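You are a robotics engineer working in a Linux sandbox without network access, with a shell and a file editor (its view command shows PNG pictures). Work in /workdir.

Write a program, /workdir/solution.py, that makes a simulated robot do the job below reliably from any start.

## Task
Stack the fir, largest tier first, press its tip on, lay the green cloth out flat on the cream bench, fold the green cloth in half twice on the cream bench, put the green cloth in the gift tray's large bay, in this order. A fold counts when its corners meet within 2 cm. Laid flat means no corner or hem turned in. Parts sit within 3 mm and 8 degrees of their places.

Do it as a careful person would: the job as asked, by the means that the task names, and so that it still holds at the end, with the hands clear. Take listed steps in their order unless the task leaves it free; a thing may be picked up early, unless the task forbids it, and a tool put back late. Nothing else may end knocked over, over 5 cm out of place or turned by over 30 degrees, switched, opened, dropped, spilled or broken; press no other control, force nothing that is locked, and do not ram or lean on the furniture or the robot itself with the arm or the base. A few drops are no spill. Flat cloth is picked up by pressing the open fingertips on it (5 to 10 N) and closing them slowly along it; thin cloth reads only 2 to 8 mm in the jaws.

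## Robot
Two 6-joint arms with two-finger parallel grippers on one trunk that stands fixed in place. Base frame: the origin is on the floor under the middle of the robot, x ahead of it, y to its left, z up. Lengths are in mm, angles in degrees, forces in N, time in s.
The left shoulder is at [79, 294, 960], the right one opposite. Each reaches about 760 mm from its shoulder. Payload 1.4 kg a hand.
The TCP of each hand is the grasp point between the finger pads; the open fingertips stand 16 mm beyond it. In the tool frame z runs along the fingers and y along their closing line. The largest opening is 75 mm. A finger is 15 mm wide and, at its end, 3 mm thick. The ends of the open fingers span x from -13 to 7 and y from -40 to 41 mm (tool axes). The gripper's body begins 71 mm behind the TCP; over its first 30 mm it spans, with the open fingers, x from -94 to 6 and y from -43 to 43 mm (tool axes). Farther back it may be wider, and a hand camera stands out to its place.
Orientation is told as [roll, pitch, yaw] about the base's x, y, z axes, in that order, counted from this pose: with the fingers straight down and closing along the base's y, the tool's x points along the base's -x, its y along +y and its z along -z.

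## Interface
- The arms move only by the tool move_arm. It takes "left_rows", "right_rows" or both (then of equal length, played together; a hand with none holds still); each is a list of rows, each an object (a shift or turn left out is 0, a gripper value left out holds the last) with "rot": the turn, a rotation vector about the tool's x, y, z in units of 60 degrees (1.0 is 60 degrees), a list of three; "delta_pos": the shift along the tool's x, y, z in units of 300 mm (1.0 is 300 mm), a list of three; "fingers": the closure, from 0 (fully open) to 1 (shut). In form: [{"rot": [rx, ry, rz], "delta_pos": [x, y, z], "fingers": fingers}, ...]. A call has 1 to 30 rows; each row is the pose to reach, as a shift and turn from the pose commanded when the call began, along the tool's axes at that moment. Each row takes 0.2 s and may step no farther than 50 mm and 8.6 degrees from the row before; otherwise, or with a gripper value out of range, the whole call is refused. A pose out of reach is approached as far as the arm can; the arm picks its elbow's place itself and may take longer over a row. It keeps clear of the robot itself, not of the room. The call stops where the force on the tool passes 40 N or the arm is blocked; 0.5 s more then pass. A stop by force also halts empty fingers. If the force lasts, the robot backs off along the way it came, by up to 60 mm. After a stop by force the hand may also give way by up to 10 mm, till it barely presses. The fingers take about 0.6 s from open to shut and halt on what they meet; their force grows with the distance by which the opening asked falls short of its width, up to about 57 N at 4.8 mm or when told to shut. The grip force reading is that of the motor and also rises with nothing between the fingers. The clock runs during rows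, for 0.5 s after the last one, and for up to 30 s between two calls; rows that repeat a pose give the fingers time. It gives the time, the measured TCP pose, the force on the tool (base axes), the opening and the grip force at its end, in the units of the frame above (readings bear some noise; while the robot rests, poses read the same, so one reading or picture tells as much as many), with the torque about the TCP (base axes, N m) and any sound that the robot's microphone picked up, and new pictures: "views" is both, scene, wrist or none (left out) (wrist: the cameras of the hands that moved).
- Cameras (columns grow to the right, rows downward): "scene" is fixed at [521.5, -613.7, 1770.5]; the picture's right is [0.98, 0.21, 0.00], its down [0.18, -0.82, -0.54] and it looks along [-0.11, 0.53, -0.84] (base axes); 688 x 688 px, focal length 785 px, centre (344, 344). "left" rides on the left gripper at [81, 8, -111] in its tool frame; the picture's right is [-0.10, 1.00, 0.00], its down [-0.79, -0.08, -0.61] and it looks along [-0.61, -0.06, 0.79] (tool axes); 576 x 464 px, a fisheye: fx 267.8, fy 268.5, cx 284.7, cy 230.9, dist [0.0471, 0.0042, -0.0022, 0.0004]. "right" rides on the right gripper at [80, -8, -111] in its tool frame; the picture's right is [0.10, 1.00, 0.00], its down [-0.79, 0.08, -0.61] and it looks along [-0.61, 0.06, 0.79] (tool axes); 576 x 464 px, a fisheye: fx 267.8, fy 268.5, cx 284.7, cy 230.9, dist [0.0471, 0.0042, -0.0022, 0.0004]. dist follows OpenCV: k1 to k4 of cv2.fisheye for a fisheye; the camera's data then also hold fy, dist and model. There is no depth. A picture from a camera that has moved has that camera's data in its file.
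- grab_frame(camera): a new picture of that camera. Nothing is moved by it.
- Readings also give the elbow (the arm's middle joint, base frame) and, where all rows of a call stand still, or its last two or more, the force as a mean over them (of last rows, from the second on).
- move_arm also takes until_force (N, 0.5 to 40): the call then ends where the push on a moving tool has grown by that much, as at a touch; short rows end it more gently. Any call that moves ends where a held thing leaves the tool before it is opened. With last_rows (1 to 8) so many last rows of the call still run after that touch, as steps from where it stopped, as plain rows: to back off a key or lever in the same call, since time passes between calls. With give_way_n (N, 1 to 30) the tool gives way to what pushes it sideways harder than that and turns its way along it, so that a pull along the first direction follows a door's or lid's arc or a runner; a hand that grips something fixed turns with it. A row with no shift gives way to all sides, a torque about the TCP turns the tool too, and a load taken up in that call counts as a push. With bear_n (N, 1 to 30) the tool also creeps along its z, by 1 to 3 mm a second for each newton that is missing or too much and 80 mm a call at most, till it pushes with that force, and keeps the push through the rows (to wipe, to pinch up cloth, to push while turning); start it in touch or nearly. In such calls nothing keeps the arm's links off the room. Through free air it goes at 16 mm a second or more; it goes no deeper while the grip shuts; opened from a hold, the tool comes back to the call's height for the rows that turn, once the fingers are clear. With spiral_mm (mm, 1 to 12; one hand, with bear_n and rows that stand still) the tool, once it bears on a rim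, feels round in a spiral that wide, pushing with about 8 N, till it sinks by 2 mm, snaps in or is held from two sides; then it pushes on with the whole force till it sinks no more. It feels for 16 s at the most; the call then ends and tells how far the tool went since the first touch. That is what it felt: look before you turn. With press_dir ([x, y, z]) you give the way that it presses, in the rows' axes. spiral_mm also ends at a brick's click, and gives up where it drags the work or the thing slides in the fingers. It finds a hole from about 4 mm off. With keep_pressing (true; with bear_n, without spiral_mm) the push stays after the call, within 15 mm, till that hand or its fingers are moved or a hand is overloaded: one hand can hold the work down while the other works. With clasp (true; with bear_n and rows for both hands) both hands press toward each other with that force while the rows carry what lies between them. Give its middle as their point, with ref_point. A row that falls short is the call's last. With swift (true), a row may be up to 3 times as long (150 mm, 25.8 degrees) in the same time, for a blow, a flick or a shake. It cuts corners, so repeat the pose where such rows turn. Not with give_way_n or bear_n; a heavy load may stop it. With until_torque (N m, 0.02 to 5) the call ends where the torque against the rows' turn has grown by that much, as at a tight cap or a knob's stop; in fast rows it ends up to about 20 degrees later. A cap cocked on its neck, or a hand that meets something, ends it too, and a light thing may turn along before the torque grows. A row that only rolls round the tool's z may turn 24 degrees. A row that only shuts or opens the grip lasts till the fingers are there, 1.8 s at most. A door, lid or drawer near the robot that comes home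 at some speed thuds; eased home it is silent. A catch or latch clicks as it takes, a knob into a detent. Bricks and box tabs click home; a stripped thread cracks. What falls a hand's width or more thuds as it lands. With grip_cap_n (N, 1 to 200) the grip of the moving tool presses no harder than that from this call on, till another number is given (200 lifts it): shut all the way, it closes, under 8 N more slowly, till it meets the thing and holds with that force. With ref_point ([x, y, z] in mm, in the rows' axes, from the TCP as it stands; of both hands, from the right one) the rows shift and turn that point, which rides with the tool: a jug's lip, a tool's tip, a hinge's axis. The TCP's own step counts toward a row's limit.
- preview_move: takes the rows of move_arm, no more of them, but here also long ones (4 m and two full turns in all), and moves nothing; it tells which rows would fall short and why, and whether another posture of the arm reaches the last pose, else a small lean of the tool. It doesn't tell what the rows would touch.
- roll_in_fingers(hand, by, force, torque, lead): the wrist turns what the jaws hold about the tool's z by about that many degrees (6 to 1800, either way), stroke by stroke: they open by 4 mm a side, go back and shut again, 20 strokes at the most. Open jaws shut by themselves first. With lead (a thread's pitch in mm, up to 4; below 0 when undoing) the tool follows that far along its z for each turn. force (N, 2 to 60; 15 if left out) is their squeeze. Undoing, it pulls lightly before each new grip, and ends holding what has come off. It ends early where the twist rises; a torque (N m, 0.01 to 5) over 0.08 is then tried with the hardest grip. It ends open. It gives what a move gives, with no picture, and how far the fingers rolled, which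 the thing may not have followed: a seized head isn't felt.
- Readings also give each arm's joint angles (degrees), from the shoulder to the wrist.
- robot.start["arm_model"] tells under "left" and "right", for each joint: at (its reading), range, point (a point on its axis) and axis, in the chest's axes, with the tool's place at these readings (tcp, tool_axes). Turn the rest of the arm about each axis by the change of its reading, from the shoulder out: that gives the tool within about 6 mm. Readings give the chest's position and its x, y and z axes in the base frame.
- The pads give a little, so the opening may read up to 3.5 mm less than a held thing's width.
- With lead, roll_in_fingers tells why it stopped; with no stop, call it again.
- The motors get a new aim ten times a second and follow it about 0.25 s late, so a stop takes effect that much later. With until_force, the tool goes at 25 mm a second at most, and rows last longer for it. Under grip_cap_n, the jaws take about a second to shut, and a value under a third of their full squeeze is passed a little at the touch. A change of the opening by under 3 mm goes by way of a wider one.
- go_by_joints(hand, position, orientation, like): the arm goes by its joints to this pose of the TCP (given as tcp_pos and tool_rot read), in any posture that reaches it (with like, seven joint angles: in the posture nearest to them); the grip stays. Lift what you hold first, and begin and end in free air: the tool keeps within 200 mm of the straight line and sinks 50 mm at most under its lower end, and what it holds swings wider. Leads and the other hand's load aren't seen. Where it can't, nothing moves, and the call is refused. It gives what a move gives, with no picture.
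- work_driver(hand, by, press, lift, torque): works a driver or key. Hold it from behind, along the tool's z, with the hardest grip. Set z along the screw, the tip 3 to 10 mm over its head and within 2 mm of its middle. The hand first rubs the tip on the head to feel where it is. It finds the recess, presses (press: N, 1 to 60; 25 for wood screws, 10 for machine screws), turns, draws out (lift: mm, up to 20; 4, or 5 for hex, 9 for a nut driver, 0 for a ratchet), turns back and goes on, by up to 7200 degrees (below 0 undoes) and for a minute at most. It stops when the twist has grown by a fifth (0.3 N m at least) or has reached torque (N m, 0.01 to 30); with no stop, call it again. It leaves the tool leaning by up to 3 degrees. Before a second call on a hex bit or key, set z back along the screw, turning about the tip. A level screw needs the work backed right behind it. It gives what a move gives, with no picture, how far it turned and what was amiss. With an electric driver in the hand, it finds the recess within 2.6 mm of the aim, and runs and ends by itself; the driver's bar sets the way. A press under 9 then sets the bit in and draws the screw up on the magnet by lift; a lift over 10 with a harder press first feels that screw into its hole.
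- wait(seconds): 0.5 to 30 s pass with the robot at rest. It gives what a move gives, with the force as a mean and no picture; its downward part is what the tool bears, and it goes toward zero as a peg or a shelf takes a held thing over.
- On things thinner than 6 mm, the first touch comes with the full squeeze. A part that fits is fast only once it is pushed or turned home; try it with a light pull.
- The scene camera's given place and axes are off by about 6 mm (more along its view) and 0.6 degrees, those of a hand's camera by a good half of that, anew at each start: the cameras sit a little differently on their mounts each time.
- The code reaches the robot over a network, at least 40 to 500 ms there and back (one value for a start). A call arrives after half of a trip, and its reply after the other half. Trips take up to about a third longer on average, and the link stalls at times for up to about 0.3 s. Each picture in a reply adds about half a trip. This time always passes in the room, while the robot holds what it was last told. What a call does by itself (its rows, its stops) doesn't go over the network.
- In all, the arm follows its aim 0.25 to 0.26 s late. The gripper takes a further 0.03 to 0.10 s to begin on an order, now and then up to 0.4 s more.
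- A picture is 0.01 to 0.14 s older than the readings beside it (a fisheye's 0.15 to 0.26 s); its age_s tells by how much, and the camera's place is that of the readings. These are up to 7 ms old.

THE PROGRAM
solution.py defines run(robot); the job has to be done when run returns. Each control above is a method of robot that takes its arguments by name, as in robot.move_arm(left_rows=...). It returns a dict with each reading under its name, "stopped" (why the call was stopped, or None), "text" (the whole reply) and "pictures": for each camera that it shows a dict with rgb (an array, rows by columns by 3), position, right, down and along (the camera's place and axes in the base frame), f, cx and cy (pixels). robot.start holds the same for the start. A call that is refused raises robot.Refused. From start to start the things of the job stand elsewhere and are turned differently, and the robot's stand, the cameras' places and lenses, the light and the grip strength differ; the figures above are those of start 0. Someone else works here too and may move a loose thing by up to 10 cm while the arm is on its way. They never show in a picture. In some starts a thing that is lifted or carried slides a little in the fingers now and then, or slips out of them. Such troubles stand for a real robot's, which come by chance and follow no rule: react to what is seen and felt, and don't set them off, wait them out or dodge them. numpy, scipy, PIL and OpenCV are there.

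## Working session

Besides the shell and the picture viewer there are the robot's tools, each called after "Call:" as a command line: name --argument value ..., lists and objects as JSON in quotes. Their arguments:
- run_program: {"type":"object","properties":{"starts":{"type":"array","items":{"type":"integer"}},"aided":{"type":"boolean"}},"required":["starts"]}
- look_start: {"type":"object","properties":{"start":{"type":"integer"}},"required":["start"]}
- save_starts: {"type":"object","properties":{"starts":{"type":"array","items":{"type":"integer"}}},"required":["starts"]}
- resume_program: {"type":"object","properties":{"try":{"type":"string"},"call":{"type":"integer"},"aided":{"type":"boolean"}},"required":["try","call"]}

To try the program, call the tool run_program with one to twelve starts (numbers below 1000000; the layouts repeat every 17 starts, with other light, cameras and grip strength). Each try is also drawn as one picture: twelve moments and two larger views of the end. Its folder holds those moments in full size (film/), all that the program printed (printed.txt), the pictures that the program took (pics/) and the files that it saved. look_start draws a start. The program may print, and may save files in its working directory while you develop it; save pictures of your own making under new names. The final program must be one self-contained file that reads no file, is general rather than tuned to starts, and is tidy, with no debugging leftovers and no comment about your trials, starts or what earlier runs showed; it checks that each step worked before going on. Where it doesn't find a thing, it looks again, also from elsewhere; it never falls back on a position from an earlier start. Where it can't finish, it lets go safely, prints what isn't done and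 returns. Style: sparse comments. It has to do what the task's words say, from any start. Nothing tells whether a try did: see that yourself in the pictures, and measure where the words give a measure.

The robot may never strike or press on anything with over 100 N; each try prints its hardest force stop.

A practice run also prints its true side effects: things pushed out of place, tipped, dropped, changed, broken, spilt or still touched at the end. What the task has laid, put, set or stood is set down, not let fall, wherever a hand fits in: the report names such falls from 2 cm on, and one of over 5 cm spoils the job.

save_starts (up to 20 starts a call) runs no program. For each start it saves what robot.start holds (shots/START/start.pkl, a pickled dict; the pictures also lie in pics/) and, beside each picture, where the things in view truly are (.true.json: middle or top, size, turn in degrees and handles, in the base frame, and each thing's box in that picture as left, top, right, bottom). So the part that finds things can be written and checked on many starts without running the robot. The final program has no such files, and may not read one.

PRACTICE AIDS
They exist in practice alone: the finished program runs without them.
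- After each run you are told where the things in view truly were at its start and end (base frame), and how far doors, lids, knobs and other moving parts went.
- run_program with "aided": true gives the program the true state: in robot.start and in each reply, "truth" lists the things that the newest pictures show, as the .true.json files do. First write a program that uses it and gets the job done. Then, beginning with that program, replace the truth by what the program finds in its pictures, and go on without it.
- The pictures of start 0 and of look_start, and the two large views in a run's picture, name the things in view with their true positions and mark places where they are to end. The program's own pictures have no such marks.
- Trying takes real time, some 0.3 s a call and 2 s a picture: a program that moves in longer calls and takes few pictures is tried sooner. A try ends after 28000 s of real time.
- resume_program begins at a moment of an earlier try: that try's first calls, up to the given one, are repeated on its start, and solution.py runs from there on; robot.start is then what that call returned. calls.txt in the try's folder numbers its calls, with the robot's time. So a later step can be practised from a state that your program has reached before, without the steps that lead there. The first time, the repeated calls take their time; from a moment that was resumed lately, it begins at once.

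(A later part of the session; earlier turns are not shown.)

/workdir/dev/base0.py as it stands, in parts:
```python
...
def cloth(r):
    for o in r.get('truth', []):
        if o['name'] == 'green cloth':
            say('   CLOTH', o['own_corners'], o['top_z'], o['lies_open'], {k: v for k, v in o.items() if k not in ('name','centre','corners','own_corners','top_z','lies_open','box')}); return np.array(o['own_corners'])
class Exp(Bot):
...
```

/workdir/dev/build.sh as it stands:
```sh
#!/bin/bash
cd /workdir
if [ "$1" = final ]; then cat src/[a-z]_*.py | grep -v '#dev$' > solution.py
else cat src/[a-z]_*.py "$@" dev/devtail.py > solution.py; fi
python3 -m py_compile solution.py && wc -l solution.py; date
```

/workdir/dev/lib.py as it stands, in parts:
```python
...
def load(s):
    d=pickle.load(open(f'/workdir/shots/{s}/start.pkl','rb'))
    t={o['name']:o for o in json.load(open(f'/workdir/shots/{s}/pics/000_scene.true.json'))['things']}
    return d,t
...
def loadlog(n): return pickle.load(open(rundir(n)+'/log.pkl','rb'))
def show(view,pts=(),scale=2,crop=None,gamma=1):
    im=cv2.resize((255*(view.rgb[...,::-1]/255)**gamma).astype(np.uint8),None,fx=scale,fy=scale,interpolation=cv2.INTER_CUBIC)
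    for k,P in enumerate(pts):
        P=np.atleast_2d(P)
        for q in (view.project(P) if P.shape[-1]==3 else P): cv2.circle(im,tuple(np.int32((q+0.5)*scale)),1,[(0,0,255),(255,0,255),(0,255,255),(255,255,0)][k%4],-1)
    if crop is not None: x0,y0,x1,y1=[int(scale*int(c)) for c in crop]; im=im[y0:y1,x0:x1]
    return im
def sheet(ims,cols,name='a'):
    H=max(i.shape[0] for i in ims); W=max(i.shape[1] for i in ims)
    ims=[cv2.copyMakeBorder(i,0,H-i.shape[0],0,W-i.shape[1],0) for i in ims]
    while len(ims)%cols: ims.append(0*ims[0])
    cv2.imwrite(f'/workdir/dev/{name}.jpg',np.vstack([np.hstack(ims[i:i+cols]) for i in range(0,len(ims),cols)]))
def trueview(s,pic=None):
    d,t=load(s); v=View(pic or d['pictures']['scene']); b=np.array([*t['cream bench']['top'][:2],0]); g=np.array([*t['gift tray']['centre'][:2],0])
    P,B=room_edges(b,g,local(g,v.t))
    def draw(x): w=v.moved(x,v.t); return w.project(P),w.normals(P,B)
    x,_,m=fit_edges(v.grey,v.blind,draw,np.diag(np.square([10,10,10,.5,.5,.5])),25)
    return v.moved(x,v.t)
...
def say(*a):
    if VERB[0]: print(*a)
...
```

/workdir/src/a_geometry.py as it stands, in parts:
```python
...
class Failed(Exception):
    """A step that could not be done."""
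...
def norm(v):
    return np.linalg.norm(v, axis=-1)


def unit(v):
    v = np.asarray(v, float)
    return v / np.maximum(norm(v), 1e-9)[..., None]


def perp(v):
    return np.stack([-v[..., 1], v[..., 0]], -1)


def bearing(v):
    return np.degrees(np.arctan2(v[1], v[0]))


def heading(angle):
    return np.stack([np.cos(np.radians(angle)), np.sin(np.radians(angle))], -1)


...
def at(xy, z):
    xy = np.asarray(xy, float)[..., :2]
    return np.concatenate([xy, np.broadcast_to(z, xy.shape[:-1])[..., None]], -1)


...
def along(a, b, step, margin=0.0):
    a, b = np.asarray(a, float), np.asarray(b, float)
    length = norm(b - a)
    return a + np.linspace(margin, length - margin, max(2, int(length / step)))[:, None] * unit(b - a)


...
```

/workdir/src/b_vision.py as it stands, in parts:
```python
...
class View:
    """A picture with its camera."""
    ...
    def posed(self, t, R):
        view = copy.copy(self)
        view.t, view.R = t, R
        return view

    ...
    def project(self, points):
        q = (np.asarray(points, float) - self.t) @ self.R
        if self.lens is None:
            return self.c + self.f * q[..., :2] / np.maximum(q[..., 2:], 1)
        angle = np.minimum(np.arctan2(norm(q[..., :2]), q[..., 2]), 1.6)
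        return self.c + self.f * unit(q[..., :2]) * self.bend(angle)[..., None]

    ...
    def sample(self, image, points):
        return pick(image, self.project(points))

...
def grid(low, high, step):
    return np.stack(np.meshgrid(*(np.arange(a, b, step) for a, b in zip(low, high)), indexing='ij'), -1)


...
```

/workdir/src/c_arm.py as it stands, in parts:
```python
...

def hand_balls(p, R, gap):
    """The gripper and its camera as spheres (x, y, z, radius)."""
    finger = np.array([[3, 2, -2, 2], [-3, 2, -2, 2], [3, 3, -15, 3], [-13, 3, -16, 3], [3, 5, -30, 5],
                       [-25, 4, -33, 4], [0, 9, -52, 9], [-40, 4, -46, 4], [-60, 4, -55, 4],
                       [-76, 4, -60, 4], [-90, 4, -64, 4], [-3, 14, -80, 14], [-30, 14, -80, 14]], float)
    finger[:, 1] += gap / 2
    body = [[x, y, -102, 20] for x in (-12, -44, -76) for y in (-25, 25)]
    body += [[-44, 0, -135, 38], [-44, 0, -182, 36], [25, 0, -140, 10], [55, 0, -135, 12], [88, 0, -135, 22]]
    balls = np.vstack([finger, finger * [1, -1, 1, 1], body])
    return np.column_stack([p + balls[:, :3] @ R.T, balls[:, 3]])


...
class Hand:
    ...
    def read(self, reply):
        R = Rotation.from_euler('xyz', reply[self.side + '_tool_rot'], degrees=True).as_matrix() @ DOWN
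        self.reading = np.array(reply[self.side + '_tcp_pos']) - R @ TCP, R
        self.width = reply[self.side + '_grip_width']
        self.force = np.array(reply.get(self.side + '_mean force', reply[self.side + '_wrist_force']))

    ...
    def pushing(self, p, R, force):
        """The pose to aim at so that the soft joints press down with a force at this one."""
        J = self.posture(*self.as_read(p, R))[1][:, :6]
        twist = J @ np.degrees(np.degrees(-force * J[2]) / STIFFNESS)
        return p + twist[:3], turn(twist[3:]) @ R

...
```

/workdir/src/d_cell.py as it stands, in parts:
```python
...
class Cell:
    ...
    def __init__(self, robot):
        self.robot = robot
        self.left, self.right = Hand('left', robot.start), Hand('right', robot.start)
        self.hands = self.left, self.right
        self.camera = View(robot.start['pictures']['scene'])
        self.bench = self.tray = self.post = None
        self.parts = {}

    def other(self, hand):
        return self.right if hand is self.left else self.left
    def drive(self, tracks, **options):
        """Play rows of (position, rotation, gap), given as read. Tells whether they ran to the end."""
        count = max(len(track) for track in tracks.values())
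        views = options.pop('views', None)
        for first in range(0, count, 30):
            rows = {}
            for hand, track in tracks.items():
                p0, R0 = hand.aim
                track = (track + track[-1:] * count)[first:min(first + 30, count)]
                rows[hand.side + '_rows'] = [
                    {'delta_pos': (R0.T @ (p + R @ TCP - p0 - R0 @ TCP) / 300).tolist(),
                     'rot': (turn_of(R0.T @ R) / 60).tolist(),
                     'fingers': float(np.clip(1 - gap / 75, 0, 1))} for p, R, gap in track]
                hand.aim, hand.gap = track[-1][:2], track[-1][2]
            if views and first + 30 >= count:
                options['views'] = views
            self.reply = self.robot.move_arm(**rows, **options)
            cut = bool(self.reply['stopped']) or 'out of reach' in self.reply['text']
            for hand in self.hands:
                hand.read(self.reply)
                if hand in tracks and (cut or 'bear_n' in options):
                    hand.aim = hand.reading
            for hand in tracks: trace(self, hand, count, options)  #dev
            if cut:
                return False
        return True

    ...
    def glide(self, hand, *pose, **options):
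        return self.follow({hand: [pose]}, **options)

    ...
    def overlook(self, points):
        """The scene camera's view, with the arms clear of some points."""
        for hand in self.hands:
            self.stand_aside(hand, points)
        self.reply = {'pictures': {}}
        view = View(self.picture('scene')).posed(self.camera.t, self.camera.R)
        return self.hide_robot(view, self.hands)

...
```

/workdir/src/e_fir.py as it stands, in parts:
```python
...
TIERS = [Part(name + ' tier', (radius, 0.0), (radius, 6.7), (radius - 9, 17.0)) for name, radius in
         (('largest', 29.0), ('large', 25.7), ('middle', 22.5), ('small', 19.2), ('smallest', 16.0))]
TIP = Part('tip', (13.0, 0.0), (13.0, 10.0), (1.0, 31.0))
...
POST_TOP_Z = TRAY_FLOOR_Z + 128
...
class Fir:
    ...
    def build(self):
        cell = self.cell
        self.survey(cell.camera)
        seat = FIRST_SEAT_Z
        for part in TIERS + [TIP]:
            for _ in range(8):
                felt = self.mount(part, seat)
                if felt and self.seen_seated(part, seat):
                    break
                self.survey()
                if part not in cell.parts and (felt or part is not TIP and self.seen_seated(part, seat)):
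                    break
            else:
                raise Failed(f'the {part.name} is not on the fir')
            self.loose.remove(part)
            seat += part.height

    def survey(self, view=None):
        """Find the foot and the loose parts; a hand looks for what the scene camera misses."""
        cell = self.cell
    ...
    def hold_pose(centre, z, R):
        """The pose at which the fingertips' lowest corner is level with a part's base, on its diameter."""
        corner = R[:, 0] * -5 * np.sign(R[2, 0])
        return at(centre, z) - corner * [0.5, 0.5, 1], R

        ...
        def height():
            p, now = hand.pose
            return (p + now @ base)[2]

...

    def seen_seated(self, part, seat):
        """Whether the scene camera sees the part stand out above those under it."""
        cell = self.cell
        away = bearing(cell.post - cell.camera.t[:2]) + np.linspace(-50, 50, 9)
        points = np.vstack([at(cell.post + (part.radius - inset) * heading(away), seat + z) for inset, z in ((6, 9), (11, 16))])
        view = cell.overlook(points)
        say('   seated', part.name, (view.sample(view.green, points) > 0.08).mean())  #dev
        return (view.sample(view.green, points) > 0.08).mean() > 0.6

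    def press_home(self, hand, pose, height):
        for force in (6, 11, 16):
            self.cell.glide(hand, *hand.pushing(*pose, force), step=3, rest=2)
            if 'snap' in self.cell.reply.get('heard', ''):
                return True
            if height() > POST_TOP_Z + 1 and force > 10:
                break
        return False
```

Call:
run_program --starts '[1,2,3,4,5,6,8,9,10,33]' --aided true

```text
start 1: the program ran to its end; ended at 514 s after 214 calls; force stops 5, the hardest at 47 N; side effects: none; picture: runs/009_start1/film.png
truly, at the start (base frame, mm): largest fir tier middle [375.0, -70.0, 748.0], turned -91.0 degrees; large fir tier middle [572.0, -104.0, 748.0], turned 12.0 degrees; middle fir tier middle [238.0, -157.0, 748.0], turned -81.0 degrees; small fir tier middle [218.0, -70.0, 748.0], turned -119.0 degrees; smallest fir tier middle [432.0, -144.0, 748.0], turned -145.0 degrees; fir tip middle [357.0, -156.0, 755.0], turned 7.0 degrees; green cloth middle [472.0, 143.0, 742.0], its own corners [[288.0, 251.0, 741.0], [550.0, 129.0, 742.0], [672.0, 55.0, 741.0], [516.0, 178.0, 741.0]], 65% lying open; cream bench top [457.0, -45.0, 740.0], turned -90.0 degrees; gift tray's large bay top [432.0, -340.0, 745.0], turned -90.0 degrees; fir tree foot middle [267.0, -290.0, 809.0], turned -90.0 degrees; gift tray middle [382.0, -340.0, 755.0], turned -90.0 degrees
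truly, at the end (base frame, mm): largest fir tier middle [271.0, -277.0, 787.0], turned -133.0 degrees; large fir tier middle [271.0, -277.0, 804.0], turned -60.0 degrees; middle fir tier middle [271.0, -277.0, 821.0], turned -73.0 degrees; small fir tier middle [271.0, -277.0, 838.0], turned -117.0 degrees; smallest fir tier middle [271.0, -277.0, 855.0], turned -161.0 degrees; fir tip middle [273.0, -276.0, 881.0], turned -16.0 degrees; green cloth middle [472.0, 143.0, 742.0], its own corners [[288.0, 251.0, 741.0], [550.0, 129.0, 742.0], [672.0, 55.0, 741.0], [516.0, 178.0, 741.0]], 65% lying open; cream bench top [457.0, -45.0, 740.0], turned -90.0 degrees; gift tray's large bay top [428.0, -311.0, 745.0], turned -98.0 degrees; fir tree foot middle [272.0, -277.0, 809.0], turned -86.0 degrees; gift tray middle [379.0, -304.0, 755.0], turned -98.0 degrees
last):
  File "solution.py", line 1161, in run
    _run(spy)
    ~~~~^^^^^
  File "solution.py", line 1128, in run
    Fir(cell).build()
    ~~~~~~~~~~~~~~~^^
  File "solution.py", line 859, in build
    raise Failed(f'the {part.name} is not on the fir')
<run_path>.Failed: the tip is not on the fir

start 2: the program ran to its end; ended at 266 s after 137 calls; force stops 0; side effects: none; picture: runs/009_start2/film.png
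truly, at the start (base frame, mm): largest fir tier middle [478.0, -87.0, 748.0], turned 127.0 degrees; large fir tier middle [691.0, -71.0, 748.0], turned -129.0 degrees; middle fir tier middle [393.0, -137.0, 748.0], turned 168.0 degrees; small fir tier middle [556.0, -177.0, 748.0], turned -100.0 degrees; smallest fir tier middle [566.0, -78.0, 748.0], turned 65.0 degrees; fir tip middle [331.0, -121.0, 755.0], turned -26.0 degrees; green cloth middle [519.0, 178.0, 742.0], its own corners [[338.0, 290.0, 741.0], [597.0, 162.0, 742.0], [717.0, 88.0, 741.0], [563.0, 213.0, 741.0]], 65% lying open; cream bench top [557.0, -45.0, 740.0], turned -90.0 degrees; gift tray's large bay top [532.0, -340.0, 745.0], turned -90.0 degrees; fir tree foot middle [367.0, -290.0, 809.0], turned -90.0 degrees; gift tray middle [482.0, -340.0, 755.0], turned -90.0 degrees
truly, at the end (base frame, mm): largest fir tier middle [367.0, -291.0, 787.0], turned 88.0 degrees; large fir tier middle [367.0, -291.0, 804.0], turned 174.0 degrees; middle fir tier middle [367.0, -291.0, 821.0], turned 174.0 degrees; small fir tier middle [366.0, -291.0, 838.0], turned -152.0 degrees; smallest fir tier middle [367.0, -291.0, 855.0], turned 1.0 degrees; fir tip middle [366.0, -292.0, 879.0], turned -40.0 degrees; green cloth middle [519.0, 178.0, 742.0], its own corners [[338.0, 290.0, 741.0], [597.0, 162.0, 742.0], [717.0, 88.0, 741.0], [563.0, 213.0, 741.0]], 65% lying open; cream bench top [557.0, -45.0, 740.0], turned -90.0 degrees; gift tray's large bay top [532.0, -340.0, 745.0], turned -90.0 degrees; fir tree foot middle [366.0, -292.0, 809.0], turned -90.0 degrees; gift tray middle [482.0, -340.0, 755.0], turned -90.0 degrees

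start 3: the program ran to its end; ended at 222 s after 133 calls; force stops 0; side effects: none; picture: runs/009_start3/film.png
truly, at the start (base frame, mm): largest fir tier middle [432.0, -137.0, 748.0], turned -89.0 degrees; large fir tier middle [564.0, -148.0, 748.0], turned -126.0 degrees; middle fir tier middle [327.0, -132.0, 748.0], turned 52.0 degrees; small fir tier middle [583.0, -225.0, 748.0], turned -55.0 degrees; smallest fir tier middle [685.0, -131.0, 748.0], turned 111.0 degrees; fir tip middle [463.0, -201.0, 755.0], turned -3.0 degrees; green cloth middle [538.0, 130.0, 742.0], its own corners [[334.0, 189.0, 741.0], [617.0, 135.0, 742.0], [753.0, 97.0, 741.0], [573.0, 173.0, 741.0]], 65% lying open; cream bench top [557.0, -95.0, 740.0], turned -90.0 degrees; gift tray's large bay top [532.0, -390.0, 745.0], turned -90.0 degrees; fir tree foot middle [367.0, -340.0, 809.0], turned -90.0 degrees; gift tray middle [482.0, -390.0, 755.0], turned -90.0 degrees
truly, at the end (base frame, mm): largest fir tier middle [366.0, -343.0, 787.0], turned -121.0 degrees; large fir tier middle [366.0, -343.0, 804.0], turned 179.0 degrees; middle fir tier middle [366.0, -343.0, 821.0], turned 21.0 degrees; small fir tier middle [366.0, -343.0, 838.0], turned -101.0 degrees; smallest fir tier middle [366.0, -343.0, 855.0], turned 18.0 degrees; fir tip middle [366.0, -343.0, 879.0], turned -36.0 degrees; green cloth middle [538.0, 130.0, 742.0], its own corners [[334.0, 189.0, 741.0], [617.0, 135.0, 742.0], [753.0, 97.0, 741.0], [573.0, 173.0, 741.0]], 65% lying open; cream bench top [557.0, -95.0, 740.0], turned -90.0 degrees; gift tray's large bay top [532.0, -390.0, 745.0], turned -90.0 degrees; fir tree foot middle [366.0, -343.0, 809.0], turned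 -90.0 degrees; gift tray middle [482.0, -390.0, 755.0], turned -90.0 degrees

start 4: the program ran to its end; ended at 417 s after 225 calls; force stops 0; side effects: none; picture: runs/009_start4/film.png
truly, at the start (base frame, mm): largest fir tier middle [334.0, -164.0, 748.0], turned -70.0 degrees; large fir tier middle [597.0, -58.0, 748.0], turned 154.0 degrees; middle fir tier middle [245.0, -145.0, 748.0], turned 63.0 degrees; small fir tier middle [486.0, -80.0, 748.0], turned 93.0 degrees; smallest fir tier middle [414.0, -61.0, 748.0], turned -105.0 degrees; fir tip middle [256.0, -76.0, 755.0], turned 159.0 degrees; green cloth middle [432.0, 202.0, 742.0], its own corners [[277.0, 347.0, 741.0], [506.0, 171.0, 742.0], [609.0, 76.0, 741.0], [483.0, 227.0, 741.0]], 65% lying open; cream bench top [457.0, -45.0, 740.0], turned -90.0 degrees; gift tray's large bay top [432.0, -340.0, 745.0], turned -90.0 degrees; fir tree foot middle [267.0, -290.0, 809.0], turned -90.0 degrees; gift tray middle [382.0, -340.0, 755.0], turned -90.0 degrees
truly, at the end (base frame, mm): largest fir tier middle [187.0, -210.0, 782.0], turned -115.0 degrees; large fir tier middle [187.0, -210.0, 799.0], turned 72.0 degrees; middle fir tier middle [187.0, -210.0, 816.0], turned 36.0 degrees; small fir tier middle [187.0, -210.0, 833.0], turned -156.0 degrees; smallest fir tier middle [187.0, -210.0, 850.0], turned -178.0 degrees; fir tip middle [188.0, -209.0, 877.0], turned 96.0 degrees; green cloth middle [432.0, 202.0, 742.0], its own corners [[277.0, 347.0, 741.0], [506.0, 171.0, 742.0], [609.0, 76.0, 741.0], [483.0, 227.0, 741.0]], 65% lying open; cream bench top [457.0, -45.0, 740.0], turned -90.0 degrees; gift tray's large bay top [432.0, -354.0, 745.0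], turned -87.0 degrees; gift tray middle [382.0, -356.0, 755.0], turned -87.0 degrees; fir tree foot middle [186.0, -210.0, 804.0], turned -99.0 degrees
last):
  File "solution.py", line 1161, in run
    _run(spy)
    ~~~~^^^^^
  File "solution.py", line 1128, in run
    Fir(cell).build()
    ~~~~~~~~~~~~~~~^^
  File "solution.py", line 859, in build
    raise Failed(f'the {part.name} is not on the fir')
<run_path>.Failed: the tip is not on the fir

start 5: the program ran to its end; ended at 213 s after 132 calls; force stops 0; side effects: none; picture: runs/009_start5/film.png
truly, at the start (base frame, mm): largest fir tier middle [279.0, -166.0, 748.0], turned -103.0 degrees; large fir tier middle [584.0, -195.0, 748.0], turned -146.0 degrees; middle fir tier middle [373.0, -122.0, 748.0], turned 84.0 degrees; small fir tier middle [365.0, -205.0, 748.0], turned 163.0 degrees; smallest fir tier middle [511.0, -167.0, 748.0], turned 164.0 degrees; fir tip middle [296.0, -99.0, 755.0], turned 82.0 degrees; green cloth middle [413.0, 158.0, 742.0], its own corners [[284.0, 326.0, 741.0], [481.0, 115.0, 742.0], [568.0, 4.0, 741.0], [464.0, 179.0, 741.0]], 64% lying open; cream bench top [457.0, -95.0, 740.0], turned -90.0 degrees; gift tray's large bay top [432.0, -390.0, 745.0], turned -90.0 degrees; fir tree foot middle [267.0, -340.0, 809.0], turned -90.0 degrees; gift tray middle [382.0, -390.0, 755.0], turned -90.0 degrees
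truly, at the end (base frame, mm): largest fir tier middle [264.0, -345.0, 787.0], turned -147.0 degrees; large fir tier middle [265.0, -345.0, 804.0], turned 131.0 degrees; middle fir tier middle [264.0, -345.0, 821.0], turned 43.0 degrees; small fir tier middle [264.0, -345.0, 838.0], turned 133.0 degrees; smallest fir tier middle [264.0, -344.0, 855.0], turned 94.0 degrees; fir tip middle [265.0, -344.0, 880.0], turned 26.0 degrees; green cloth middle [413.0, 158.0, 742.0], its own corners [[284.0, 326.0, 741.0], [481.0, 115.0, 742.0], [568.0, 4.0, 741.0], [464.0, 179.0, 741.0]], 64% lying open; cream bench top [457.0, -95.0, 740.0], turned -90.0 degrees; gift tray's large bay top [432.0, -390.0, 745.0], turned -90.0 degrees; fir tree foot middle [265.0, -344.0, 809.0], turned -89.0 degrees; gift tray middle [382.0, -390.0, 755.0], turned -90.0 degrees

start 6: the program ran to its end; ended at 442 s after 203 calls; force stops 0; side effects: fir foot tipped; picture: runs/009_start6/film.png
truly, at the start (base frame, mm): largest fir tier middle [322.0, -98.0, 748.0], turned 154.0 degrees; large fir tier middle [421.0, -122.0, 748.0], turned -50.0 degrees; middle fir tier middle [262.0, -177.0, 748.0], turned -172.0 degrees; small fir tier middle [394.0, -227.0, 748.0], turned 60.0 degrees; smallest fir tier middle [479.0, -220.0, 748.0], turned 55.0 degrees; fir tip middle [537.0, -111.0, 755.0], turned -38.0 degrees; green cloth middle [386.0, 126.0, 742.0], its own corners [[197.0, 222.0, 741.0], [466.0, 116.0, 742.0], [591.0, 53.0, 741.0], [427.0, 164.0, 741.0]], 65% lying open; cream bench top [457.0, -95.0, 740.0], turned -90.0 degrees; gift tray's large bay top [432.0, -390.0, 745.0], turned -90.0 degrees; fir tree foot middle [267.0, -340.0, 809.0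], turned -90.0 degrees; gift tray middle [382.0, -390.0, 755.0], turned -90.0 degrees
truly, at the end (base frame, mm): largest fir tier middle [232.0, -292.0, 792.0], turned 47.0 degrees; large fir tier middle [220.0, -279.0, 795.0], turned -137.0 degrees; middle fir tier middle [209.0, -266.0, 797.0], turned 106.0 degrees; small fir tier middle [198.0, -253.0, 799.0], turned 35.0 degrees; smallest fir tier middle [187.0, -240.0, 802.0], turned 21.0 degrees; fir tip middle [58.0, -162.0, 54.0], turned -40.0 degrees; green cloth middle [386.0, 126.0, 742.0], its own corners [[197.0, 222.0, 741.0], [466.0, 116.0, 742.0], [591.0, 53.0, 741.0], [427.0, 164.0, 741.0]], 65% lying open; cream bench top [457.0, -95.0, 740.0], turned -90.0 degrees; gift tray's large bay top [429.0, -390.0, 745.0], turned -90.0 degrees; fir tree foot middle [218.0, -276.0, 795.0], turned -135.0 degrees; gift tray middle [379.0, -390.0, 755.0], turned -90.0 degrees
last):
  File "solution.py", line 1161, in run
    _run(spy)
    ~~~~^^^^^
  File "solution.py", line 1128, in run
    Fir(cell).build()
    ~~~~~~~~~~~~~~~^^
  File "solution.py", line 859, in build
    raise Failed(f'the {part.name} is not on the fir')
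<run_path>.Failed: the tip is not on the fir

start 8: the program ran to its end; ended at 251 s after 144 calls; force stops 0; side effects: none; picture: runs/009_start8/film.png
truly, at the start (base frame, mm): largest fir tier middle [301.0, -116.0, 748.0], turned -109.0 degrees; large fir tier middle [508.0, -49.0, 748.0], turned 95.0 degrees; middle fir tier middle [414.0, -72.0, 748.0], turned 128.0 degrees; small fir tier middle [339.0, 7.0, 748.0], turned 163.0 degrees; smallest fir tier middle [234.0, -13.0, 748.0], turned -100.0 degrees; fir tip middle [421.0, -3.0, 755.0], turned -134.0 degrees; green cloth middle [438.0, 216.0, 742.0], its own corners [[271.0, 347.0, 741.0], [514.0, 191.0, 742.0], [626.0, 105.0, 741.0], [486.0, 245.0, 741.0]], 65% lying open; cream bench top [457.0, 5.0, 740.0], turned -90.0 degrees; gift tray's large bay top [432.0, -290.0, 745.0], turned -90.0 degrees; fir tree foot middle [267.0, -240.0, 809.0], turned -90.0 degrees; gift tray middle [382.0, -290.0, 755.0], turned -90.0 degrees
truly, at the end (base frame, mm): largest fir tier middle [267.0, -247.0, 787.0], turned -120.0 degrees; large fir tier middle [267.0, -247.0, 804.0], turned -118.0 degrees; middle fir tier middle [267.0, -247.0, 821.0], turned 111.0 degrees; small fir tier middle [267.0, -247.0, 838.0], turned 111.0 degrees; smallest fir tier middle [268.0, -246.0, 855.0], turned -126.0 degrees; fir tip middle [267.0, -246.0, 880.0], turned 164.0 degrees; green cloth middle [438.0, 216.0, 742.0], its own corners [[271.0, 347.0, 741.0], [514.0, 191.0, 742.0], [626.0, 105.0, 741.0], [486.0, 245.0, 741.0]], 65% lying open; cream bench top [457.0, 5.0, 740.0], turned -90.0 degrees; gift tray's large bay top [432.0, -290.0, 745.0], turned -90.0 degrees; fir tree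 foot middle [267.0, -246.0, 809.0], turned -90.0 degrees; gift tray middle [382.0, -290.0, 755.0], turned -90.0 degrees

start 9: the program ran to its end; ended at 253 s after 141 calls; force stops 0; side effects: none; picture: runs/009_start9/film.png
truly, at the start (base frame, mm): largest fir tier middle [274.0, -114.0, 748.0], turned -19.0 degrees; large fir tier middle [567.0, -85.0, 748.0], turned 95.0 degrees; middle fir tier middle [229.0, 69.0, 748.0], turned -93.0 degrees; small fir tier middle [452.0, -54.0, 748.0], turned 97.0 degrees; smallest fir tier middle [372.0, -100.0, 748.0], turned 77.0 degrees; fir tip middle [452.0, 3.0, 755.0], turned 105.0 degrees; green cloth middle [462.0, 218.0, 742.0], its own corners [[297.0, 351.0, 741.0], [538.0, 192.0, 742.0], [648.0, 104.0, 741.0], [511.0, 246.0, 741.0]], 65% lying open; cream bench top [507.0, 5.0, 740.0], turned -90.0 degrees; gift tray's large bay top [482.0, -290.0, 745.0], turned -90.0 degrees; fir tree foot middle [317.0, -240.0, 809.0], turned -90.0 degrees; gift tray middle [432.0, -290.0, 755.0], turned -90.0 degrees
truly, at the end (base frame, mm): largest fir tier middle [317.0, -241.0, 787.0], turned -46.0 degrees; large fir tier middle [317.0, -242.0, 804.0], turned 37.0 degrees; middle fir tier middle [316.0, -242.0, 821.0], turned -24.0 degrees; small fir tier middle [317.0, -241.0, 838.0], turned -151.0 degrees; smallest fir tier middle [316.0, -241.0, 855.0], turned 48.0 degrees; fir tip middle [317.0, -241.0, 881.0], turned 42.0 degrees; green cloth middle [462.0, 218.0, 742.0], its own corners [[297.0, 351.0, 741.0], [538.0, 192.0, 742.0], [648.0, 104.0, 741.0], [511.0, 246.0, 741.0]], 65% lying open; cream bench top [507.0, 5.0, 740.0], turned -90.0 degrees; gift tray's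 large bay top [482.0, -290.0, 745.0], turned -90.0 degrees; fir tree foot middle [317.0, -241.0, 809.0], turned -90.0 degrees; gift tray middle [432.0, -290.0, 755.0], turned -90.0 degrees

start 10: the program ran to its end; ended at 342 s after 151 calls; force stops 0; side effects: none; picture: runs/009_start10/film.png
truly, at the start (base frame, mm): largest fir tier middle [305.0, -36.0, 748.0], turned -11.0 degrees; large fir tier middle [604.0, 63.0, 748.0], turned 107.0 degrees; middle fir tier middle [206.0, 28.0, 748.0], turned -92.0 degrees; small fir tier middle [394.0, 55.0, 748.0], turned -117.0 degrees; smallest fir tier middle [381.0, -61.0, 748.0], turned 118.0 degrees; fir tip middle [279.0, 42.0, 755.0], turned 130.0 degrees; green cloth middle [427.0, 270.0, 742.0], its own corners [[229.0, 348.0, 741.0], [507.0, 268.0, 742.0], [638.0, 217.0, 741.0], [465.0, 310.0, 741.0]], 65% lying open; cream bench top [457.0, 55.0, 740.0], turned -90.0 degrees; gift tray's large bay top [432.0, -240.0, 745.0], turned -90.0 degrees; fir tree foot middle [267.0, -190.0, 809.0], turned -90.0 degrees; gift tray middle [382.0, -240.0, 755.0], turned -90.0 degrees
truly, at the end (base frame, mm): largest fir tier middle [266.0, -196.0, 787.0], turned -40.0 degrees; large fir tier middle [266.0, -196.0, 804.0], turned 36.0 degrees; middle fir tier middle [266.0, -196.0, 821.0], turned -25.0 degrees; small fir tier middle [266.0, -196.0, 838.0], turned 174.0 degrees; smallest fir tier middle [266.0, -196.0, 855.0], turned 103.0 degrees; fir tip middle [266.0, -195.0, 879.0], turned 103.0 degrees; green cloth middle [427.0, 270.0, 742.0], its own corners [[229.0, 348.0, 741.0], [507.0, 268.0, 742.0], [638.0, 217.0, 741.0], [465.0, 310.0, 741.0]], 65% lying open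; cream bench top [457.0, 55.0, 740.0], turned -90.0 degrees; gift tray's large bay top [432.0, -240.0, 745.0], turned -90.0 degrees; fir tree foot middle [266.0, -195.0, 809.0], turned -90.0 degrees; gift tray middle [382.0, -241.0, 755.0], turned -90.0 degrees

start 33: the program ran to its end; ended at 245 s after 124 calls; force stops 0; side effects: none; picture: runs/009_start33/film.png
truly, at the start (base frame, mm): largest fir tier middle [330.0, -145.0, 748.0], turned 59.0 degrees; large fir tier middle [505.0, -100.0, 748.0], turned -123.0 degrees; middle fir tier middle [244.0, -79.0, 748.0], turned -62.0 degrees; small fir tier middle [335.0, -59.0, 748.0], turned 7.0 degrees; smallest fir tier middle [427.0, -69.0, 748.0], turned -146.0 degrees; fir tip middle [202.0, -183.0, 755.0], turned -64.0 degrees; green cloth middle [446.0, 168.0, 742.0], its own corners [[269.0, 287.0, 741.0], [523.0, 149.0, 742.0], [640.0, 70.0, 741.0], [491.0, 201.0, 741.0]], 64% lying open; cream bench top [457.0, -45.0, 740.0], turned -90.0 degrees; gift tray's large bay top [432.0, -340.0, 745.0], turned -90.0 degrees; fir tree foot middle [267.0, -290.0, 809.0], turned -90.0 degrees; gift tray middle [382.0, -340.0, 755.0], turned -90.0 degrees
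truly, at the end (base frame, mm): largest fir tier middle [266.0, -293.0, 787.0], turned 19.0 degrees; large fir tier middle [266.0, -293.0, 804.0], turned 153.0 degrees; middle fir tier middle [266.0, -293.0, 821.0], turned -92.0 degrees; small fir tier middle [266.0, -293.0, 838.0], turned -32.0 degrees; smallest fir tier middle [266.0, -292.0, 855.0], turned 152.0 degrees; fir tip middle [266.0, -292.0, 881.0], turned -42.0 degrees; green cloth middle [446.0, 168.0, 742.0], its own corners [[269.0, 287.0, 741.0], [523.0, 149.0, 742.0], [640.0, 70.0, 741.0], [491.0, 201.0, 741.0]], 64% lying open; cream bench top [457.0, -45.0, 740.0], turned -90.0 degrees; gift tray's large bay top [432.0, -340.0, 745.0], turned -90.0 degrees; fir tree foot middle [266.0, -292.0, 809.0], turned -90.0 degrees; gift tray middle [382.0, -340.0, 755.0], turned -90.0 degrees
```

```bash
cd /workdir; for d in $(ls -d runs/009*); do echo $d picks $(grep -c "^pick" $d/say.txt) fetch $(grep -c "^fetch" $d/say.txt) surveys $(grep -c "^survey" $d/say.txt) sights $(grep -c "post top" $d/say.txt) seated $(grep seated $d/say.txt | awk '{printf "%.1f ", $NF}'); grep -E "^(Trace)|heard|stopped|lack" $d/say.txt | cut -c1-170; done
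```

```text
runs/009_start1 picks 6 fetch 0 surveys 12 sights 9 seated 0.8 0.7 0.6 0.4 0.3
  . 126 r t 264.1 n 6 [266.2 -307. 873.4] e [-2.4 -2.7 4.4] F [1.3 1.2 6.4] w 23.1 {'heard': 'snap'}
  . 134 r t 284.0 n 6 [257. -272.5 875.8] e [0. 0. 0.] F [1.2 1. -1.6] w 23.4 stopped in row 5 (right hand): the force on the tool passed its limit at 47 N (the readings 
  . 135 r t 286.5 n 13 [245.1 -274.4 874.2] e [0. 0. 0.] F [3.5 1.7 3.1] w 23.1 stopped in row 9 (right hand): the force on the tool passed its limit at 42 N (the reading
  . 136 r t 291.6 n 34 [233.8 -272.5 876.8] e [0. 0. 0.] F [3.6 1.5 1.8] w 23.1 stopped in row 23 (right hand): the arm was blocked (hand on something outside); the comma
  . 137 r t 297.1 n 36 [231.1 -268.6 877.3] e [0. 0. 0.] F [0.3 -0.3 3.8] w 23.1 stopped in row 24 (right hand): the arm was blocked (hand on something outside); the comm
  . 138 r t 302.3 n 36 [235.4 -270.1 876.6] e [0. 0. 0.] F [-0.3 -0.7 3. ] w 23.1 stopped in row 23 (right hand): the force on the tool passed its limit at 43 N (the read
  . 139 r t 307.7 n 36 [238.6 -273.2 876.1] e [0. 0. 0.] F [-0.6 -1. 4.4] w 23.1 stopped in row 24 (right hand): the force on the tool passed its limit at 44 N (the readi
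  . 140 r t 313.1 n 37 [242. -276.8 875.5] e [0. 0. 0.] F [0.4 -0.8 4. ] w 23.1 stopped in row 24 (right hand): the force on the tool passed its limit at 42 N (the readin
  . 141 r t 318.8 n 37 [244.4 -279.2 874.8] e [0. 0. 0.] F [-0.9 -1.4 3.5] w 23.1 stopped in row 25 (right hand): the arm was blocked (hand on something outside); the com
Traceback (most recent call last):
runs/009_start10 picks 7 fetch 1 surveys 3 sights 6 seated 0.7 0.7 0.6 0.5 0.3 1.0
  . 146 r t 333.1 n 6 [269.5 -188.7 868.2] e [-3. -8.8 8.5] F [-0.8 1.6 11.1] w 23.1 {'heard': 'snap'}
runs/009_start2 picks 7 fetch 1 surveys 3 sights 6 seated 0.8 0.8 0.6 0.3 0.4 1.0
  . 133 r t 261.4 n 7 [370.2 -301.3 868.6] e [-1.8 -8.9 9.1] F [-0.9 1. 10.5] w 23.2 {'heard': 'snap'}
runs/009_start3 picks 7 fetch 1 surveys 2 sights 6 seated 0.8 0.7 0.7 0.6 0.3 1.0
  . 128 r t 216.7 n 7 [354.2 -346.2 867.7] e [-5.9 -6.4 9.4] F [-0.2 0.4 8.8] w 24.8 {'heard': 'snap'}
runs/009_start33 picks 6 fetch 0 surveys 2 sights 6 seated 0.9 0.8 0.7 0.6 0.3 1.0
  . 119 r t 237.7 n 7 [258.5 -299.7 864.9] e [-6.4 -6. 7.1] F [0.7 0.4 5.9] w 24.6 {'heard': 'snap'}
runs/009_start4 picks 7 fetch 1 surveys 9 sights 9 seated 0.8 0.8 0.8 0.7 0.7
  . 138 r t 217.5 n 6 [247.3 -291.4 873.5] e [-3.2 -2.1 6.4] F [1.8 2.4 9.2] w 23.0 {'heard': 'snap'}
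  . 146 r t 239.3 n 6 [193.4 -225.2 879.7] e [0. 0. 0.] F [-1.2 0.3 4.9] w 23.0 stopped in row 6 (right hand): the arm was blocked (hand on something outside); the comman
  . 147 r t 241.8 n 13 [184. -206.8 874. ] e [0. 0. 0.] F [2.6 1.5 -1.6] w 23.0 stopped in row 10 (right hand): the arm was blocked; the commanded pose is now the measure
  . 148 r t 247.1 n 34 [182. -195.3 867.7] e [0. 0. 0.] F [2.1 1.7 1.4] w 23.0 stopped in row 24 (right hand): the arm was blocked (hand on something outside); the comman
  . 149 r t 252.2 n 34 [178.8 -196.1 867.9] e [0. 0. 0.] F [0.2 0.5 2.2] w 23.0 stopped in row 23 (right hand): the arm was blocked (hand on something outside); the comma
  . 150 r t 257.3 n 34 [176.1 -197. 867.7] e [0. 0. 0.] F [1.2 1.3 1.4] w 23.0 stopped in row 23 (right hand): the arm was blocked (hand on something outside); the comman
Traceback (most recent call last):
runs/009_start5 picks 6 fetch 0 surveys 2 sights 8 seated 0.8 0.8 0.7 0.8 0.6 1.0
  . 128 r t 210.2 n 6 [261.7 -344.5 862.3] e [-12.4 -7.4 8.8] F [-1.3 -0.6 6.3] w 24.3 {'heard': 'snap'}
runs/009_start6 picks 6 fetch 0 surveys 10 sights 9 seated 0.8 0.8 0.7 0.6 0.4
  . 115 r t 208.3 n 6 [259.9 -346.4 871.5] e [-2.5 -1.7 3.6] F [1.8 0.9 6.5] w 23.1 {'heard': 'snap'}
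  . 123 r t 229.4 n 6 [223.9 -293.5 880.4] e [0. 0. 0.] F [2.7 1. 4.1] w 23.1 stopped in row 6 (right hand): the arm was blocked (hand on something outside); the commande
  . 124 r t 232.1 n 13 [212.6 -294.2 884.9] e [0. 0. 0.] F [0.9 -0.2 -0.8] w 23.1 stopped in row 10 (right hand): the arm was blocked (hand on something outside); the com
  . 125 r t 237.3 n 36 [203.8 -280.2 881. ] e [0. 0. 0.] F [0.8 0.6 0.3] w 23.1 stopped in row 23 (right hand): the arm was blocked (hand on something outside); the comma
  . 127 r t 243.6 n 36 [193.7 -262.8 878.2] e [0. 0. 0.] F [0.2 0.7 0.1] w 23.1 stopped in row 24 (right hand): the arm was blocked (hand on something outside); the comma
  . 131 r t 247.4 n 2 [198. -261.7 868.6] e [0.1 0. -0. ] F [0.5 0.2 -0.2] w 46.1 {'heard': 'thud', 'stops so far': 4}
Traceback (most recent call last):
runs/009_start8 picks 6 fetch 0 surveys 4 sights 6 seated 0.8 0.7 0.6 0.3 0.5 1.0
  . 139 r t 246.2 n 7 [268.4 -247.5 867.8] e [-5.8 -9.6 8.6] F [0.4 0.9 9.4] w 24.3 {'heard': 'snap'}
runs/009_start9 picks 7 fetch 1 surveys 4 sights 6 seated 0.8 0.7 0.6 0.4 0.2 1.0
  . 137 r t 250.0 n 7 [314. -235.2 864.2] e [-3.3 -7.7 7. ] F [-0.4 1.1 6.1] w 24.1 {'heard': 'snap'}
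```

```bash
cd /workdir/dev; cat > t2.py <<'E'
from lib import *
ims=[]
for s in (2,9,8):
    log=loadlog(f'9:{s}'); d,t=load(s); v0=trueview(s); k=0
    for n,kw,r in log:
        if n=='grab_frame' and 'scene' in r['pictures']:
            tr={o['name']:o for o in r['truth']}
            if 'fir tree foot' not in tr: continue
            post=np.array(tr['fir tree foot']['centre'][:2]); cnt=sum(norm(np.array(o['centre'][:2])-post)<6 for nme,o in tr.items() if 'tier' in nme or 'tip' in nme)
            if cnt<=k: continue
            k=cnt; v=View(r['pictures']['scene']).posed(v0.t,v0.R); part=(TIERS+[TIP])[k-1]; seat=780+17*(k-1)
            away = bearing(post - v.t[:2]) + np.linspace(-50, 50, 9)
            P=np.vstack([at(post + (part.radius - inset) * heading(away), seat + z) for inset, z in ((6, 9), (11, 16))])
            c=v.project(at(post,820.)); ims.append(show(v,[P],scale=3,crop=(c[0]-36,c[1]-40,c[0]+36,c[1]+40),gamma=.7))
sheet(ims,6)
E
python3 t2.py; cd ..; grep -hE "held" runs/009*/say.txt | awk '{print $NF}' | sort -n | head -5; grep -h "post top" runs/009*/say.txt | awk '{print $(NF-2),$(NF-1)}' | sort | uniq -c
```

```text
0.44
0.5
0.56
0.56
0.61
      1 0.05 0.25
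      1 0.1 0.375
      1 0.1 0.4583333333333333
      1 0.1 0.5
      1 0.11 0.375
      1 0.12 0.4166666666666667
      1 0.14 0.4583333333333333
      1 0.14 0.5833333333333334
      1 0.17 0.6666666666666666
      1 0.3 0.9166666666666666
     61 0.3 1.0
```

View /workdir/dev/a.jpg

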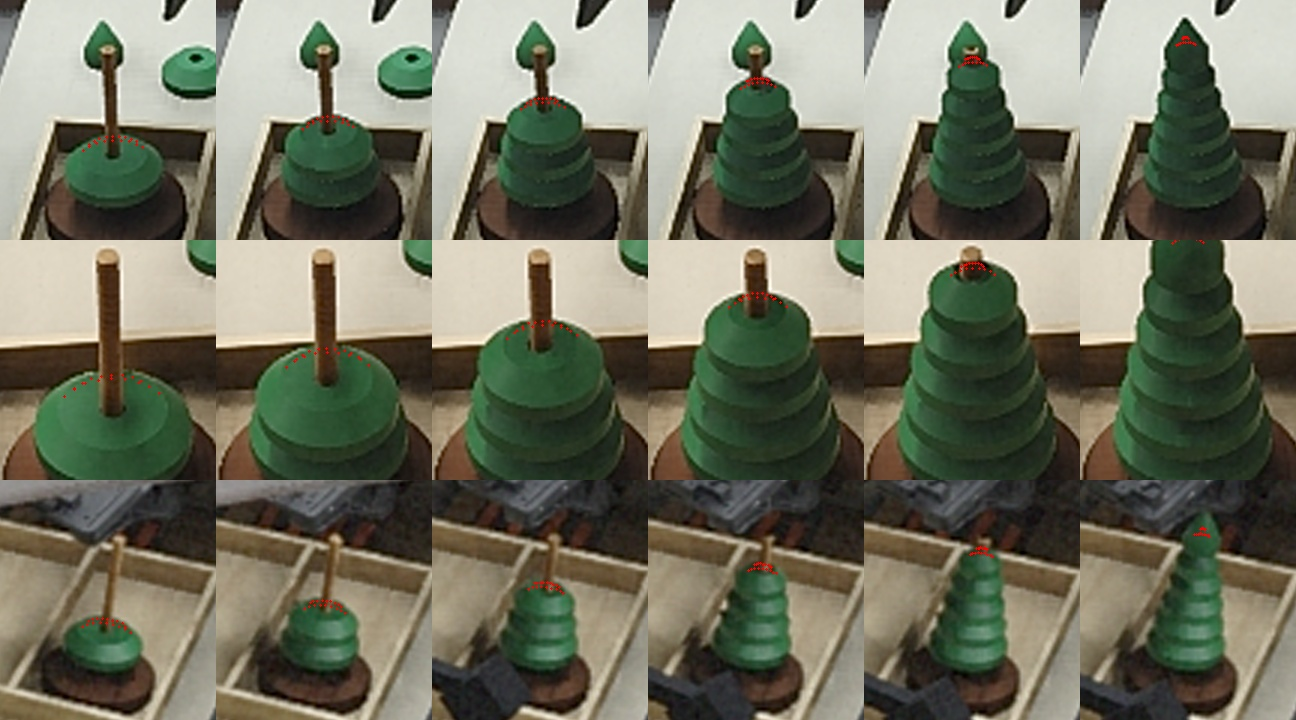

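```bash
cd /workdir
python3 - <<'E'
p='src/d_cell.py'; s=open(p).read()
s=s.replace("        self.parts = {}\n","        self.parts = {}\n        self.heard = ''\n",1)
s=s.replace("            cut = bool(","            self.heard += self.reply.get('heard', '')\n            cut = bool(")
open(p,'w').write(s)
p='src/e_fir.py'; s=open(p).read()
a=s.index("    def seen_seated(")
s=s[:a]+'''    def press_home(self, hand, pose, height):
        """Push the tip down. Once it is low on the post it is never lifted, as the fir would come along."""
        cell = self.cell
        for force in (5, 10, 15, 20):
            cell.glide(hand, *hand.pushing(*pose, force), step=3, rest=2)
            if 'snap' in cell.heard and force >= 15:
                break
            if 'snap' not in cell.heard and force >= 10 and height() > POST_TOP_Z - 3:
                return False
        return True

    def seen_seated(self, seat):
        """Whether the scene camera sees the post covered just over a seat."""
        cell = self.cell
        across = perp(unit(cell.post - cell.camera.t[:2]))
        points = at(along(cell.post - 6 * across, cell.post + 6 * across, 1), seat + 3)
        view = cell.overlook(points)
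        say('   seated', view.sample(view.green, points).min())  #dev
        return view.sample(view.green, points).min() > 0.06


'''
s=s.replace("""                if felt and self.seen_seated(part, seat):
                    break
                self.survey()
                if part not in cell.parts and (felt or part is not TIP and self.seen_seated(part, seat)):
                    break
""","""                if felt and self.seen_seated(seat):
                    break
                self.survey()
                if part not in cell.parts and (felt or self.seen_seated(seat)):
                    break
""")
s=s.replace("""            seat += part.height
""","""            seat += part.height
        if 'snap' not in cell.heard:
            raise Failed('the tip did not snap onto the post')
""")
s=s.replace("""        corner = R[:, 0] * -5 * np.sign(R[2, 0])
        return at(centre, z) - corner * [0.5, 0.5, 1], R""","""        return at(centre, z) - lowest_corner(R) * [0.3, 0.3, 1], R""")
open(p,'w').write(s)
p='src/c_arm.py'; s=open(p).read()
s=s.replace("def hand_balls(",'''def lowest_corner(R):
    """From a hand's point to the corner on which its leaning fingertips touch down."""
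    return R[:, 0] * (-13 if R[2, 0] > 0 else 6)


def hand_balls(''')
open(p,'w').write(s)
E
dev/build.sh; cd dev; cat > t2.py <<'E'
from lib import *
ims=[]
for s in (13,9):
    d,t=load(s); v=trueview(s); c=np.array(t['green cloth']['centre'][:2]); print(t['green cloth'])
    P=at(grid(c-[250,220],c+[250,220],0.7),742.)
    im=np.uint8(np.clip(1.3*np.stack([v.sample(v.rgb[...,k],P) for k in (2,1,0)],-1),0,255)).copy()
    for n,q in zip('ABCD',t['green cloth']['own_corners']): cv2.putText(im,n,tuple(np.int32((np.array(q[:2])-c+[250,220])[::-1]/0.7)),0,.7,(0,0,255),2)
    ims.append(im)
sheet(ims,2)
E
python3 t2.py
```

```text
1176 solution.py
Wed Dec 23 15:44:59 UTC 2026
{'name': 'green cloth', 'centre': [378.0, 235.0, 742.0], 'corners': [[373.0, 75.0, 751.0], [566.0, 125.0, 741.0], [500.0, 314.0, 741.0], [193.0, 337.0, 754.0]], 'top_z': 758.0, 'own_corners': [[210.0, 365.0, 741.0], [454.0, 210.0, 742.0], [566.0, 125.0, 741.0], [426.0, 264.0, 741.0]], 'lies_open': 0.65, 'box': [238, 347, 491, 508]}
{'name': 'green cloth', 'centre': [462.0, 218.0, 742.0], 'corners': [[455.0, 57.0, 751.0], [648.0, 104.0, 741.0], [585.0, 294.0, 741.0], [279.0, 324.0, 754.0]], 'top_z': 758.0, 'own_corners': [[297.0, 351.0, 741.0], [538.0, 192.0, 742.0], [648.0, 104.0, 741.0], [511.0, 246.0, 741.0]], 'lies_open': 0.65, 'box': [324, 169, 534, 281]}
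```

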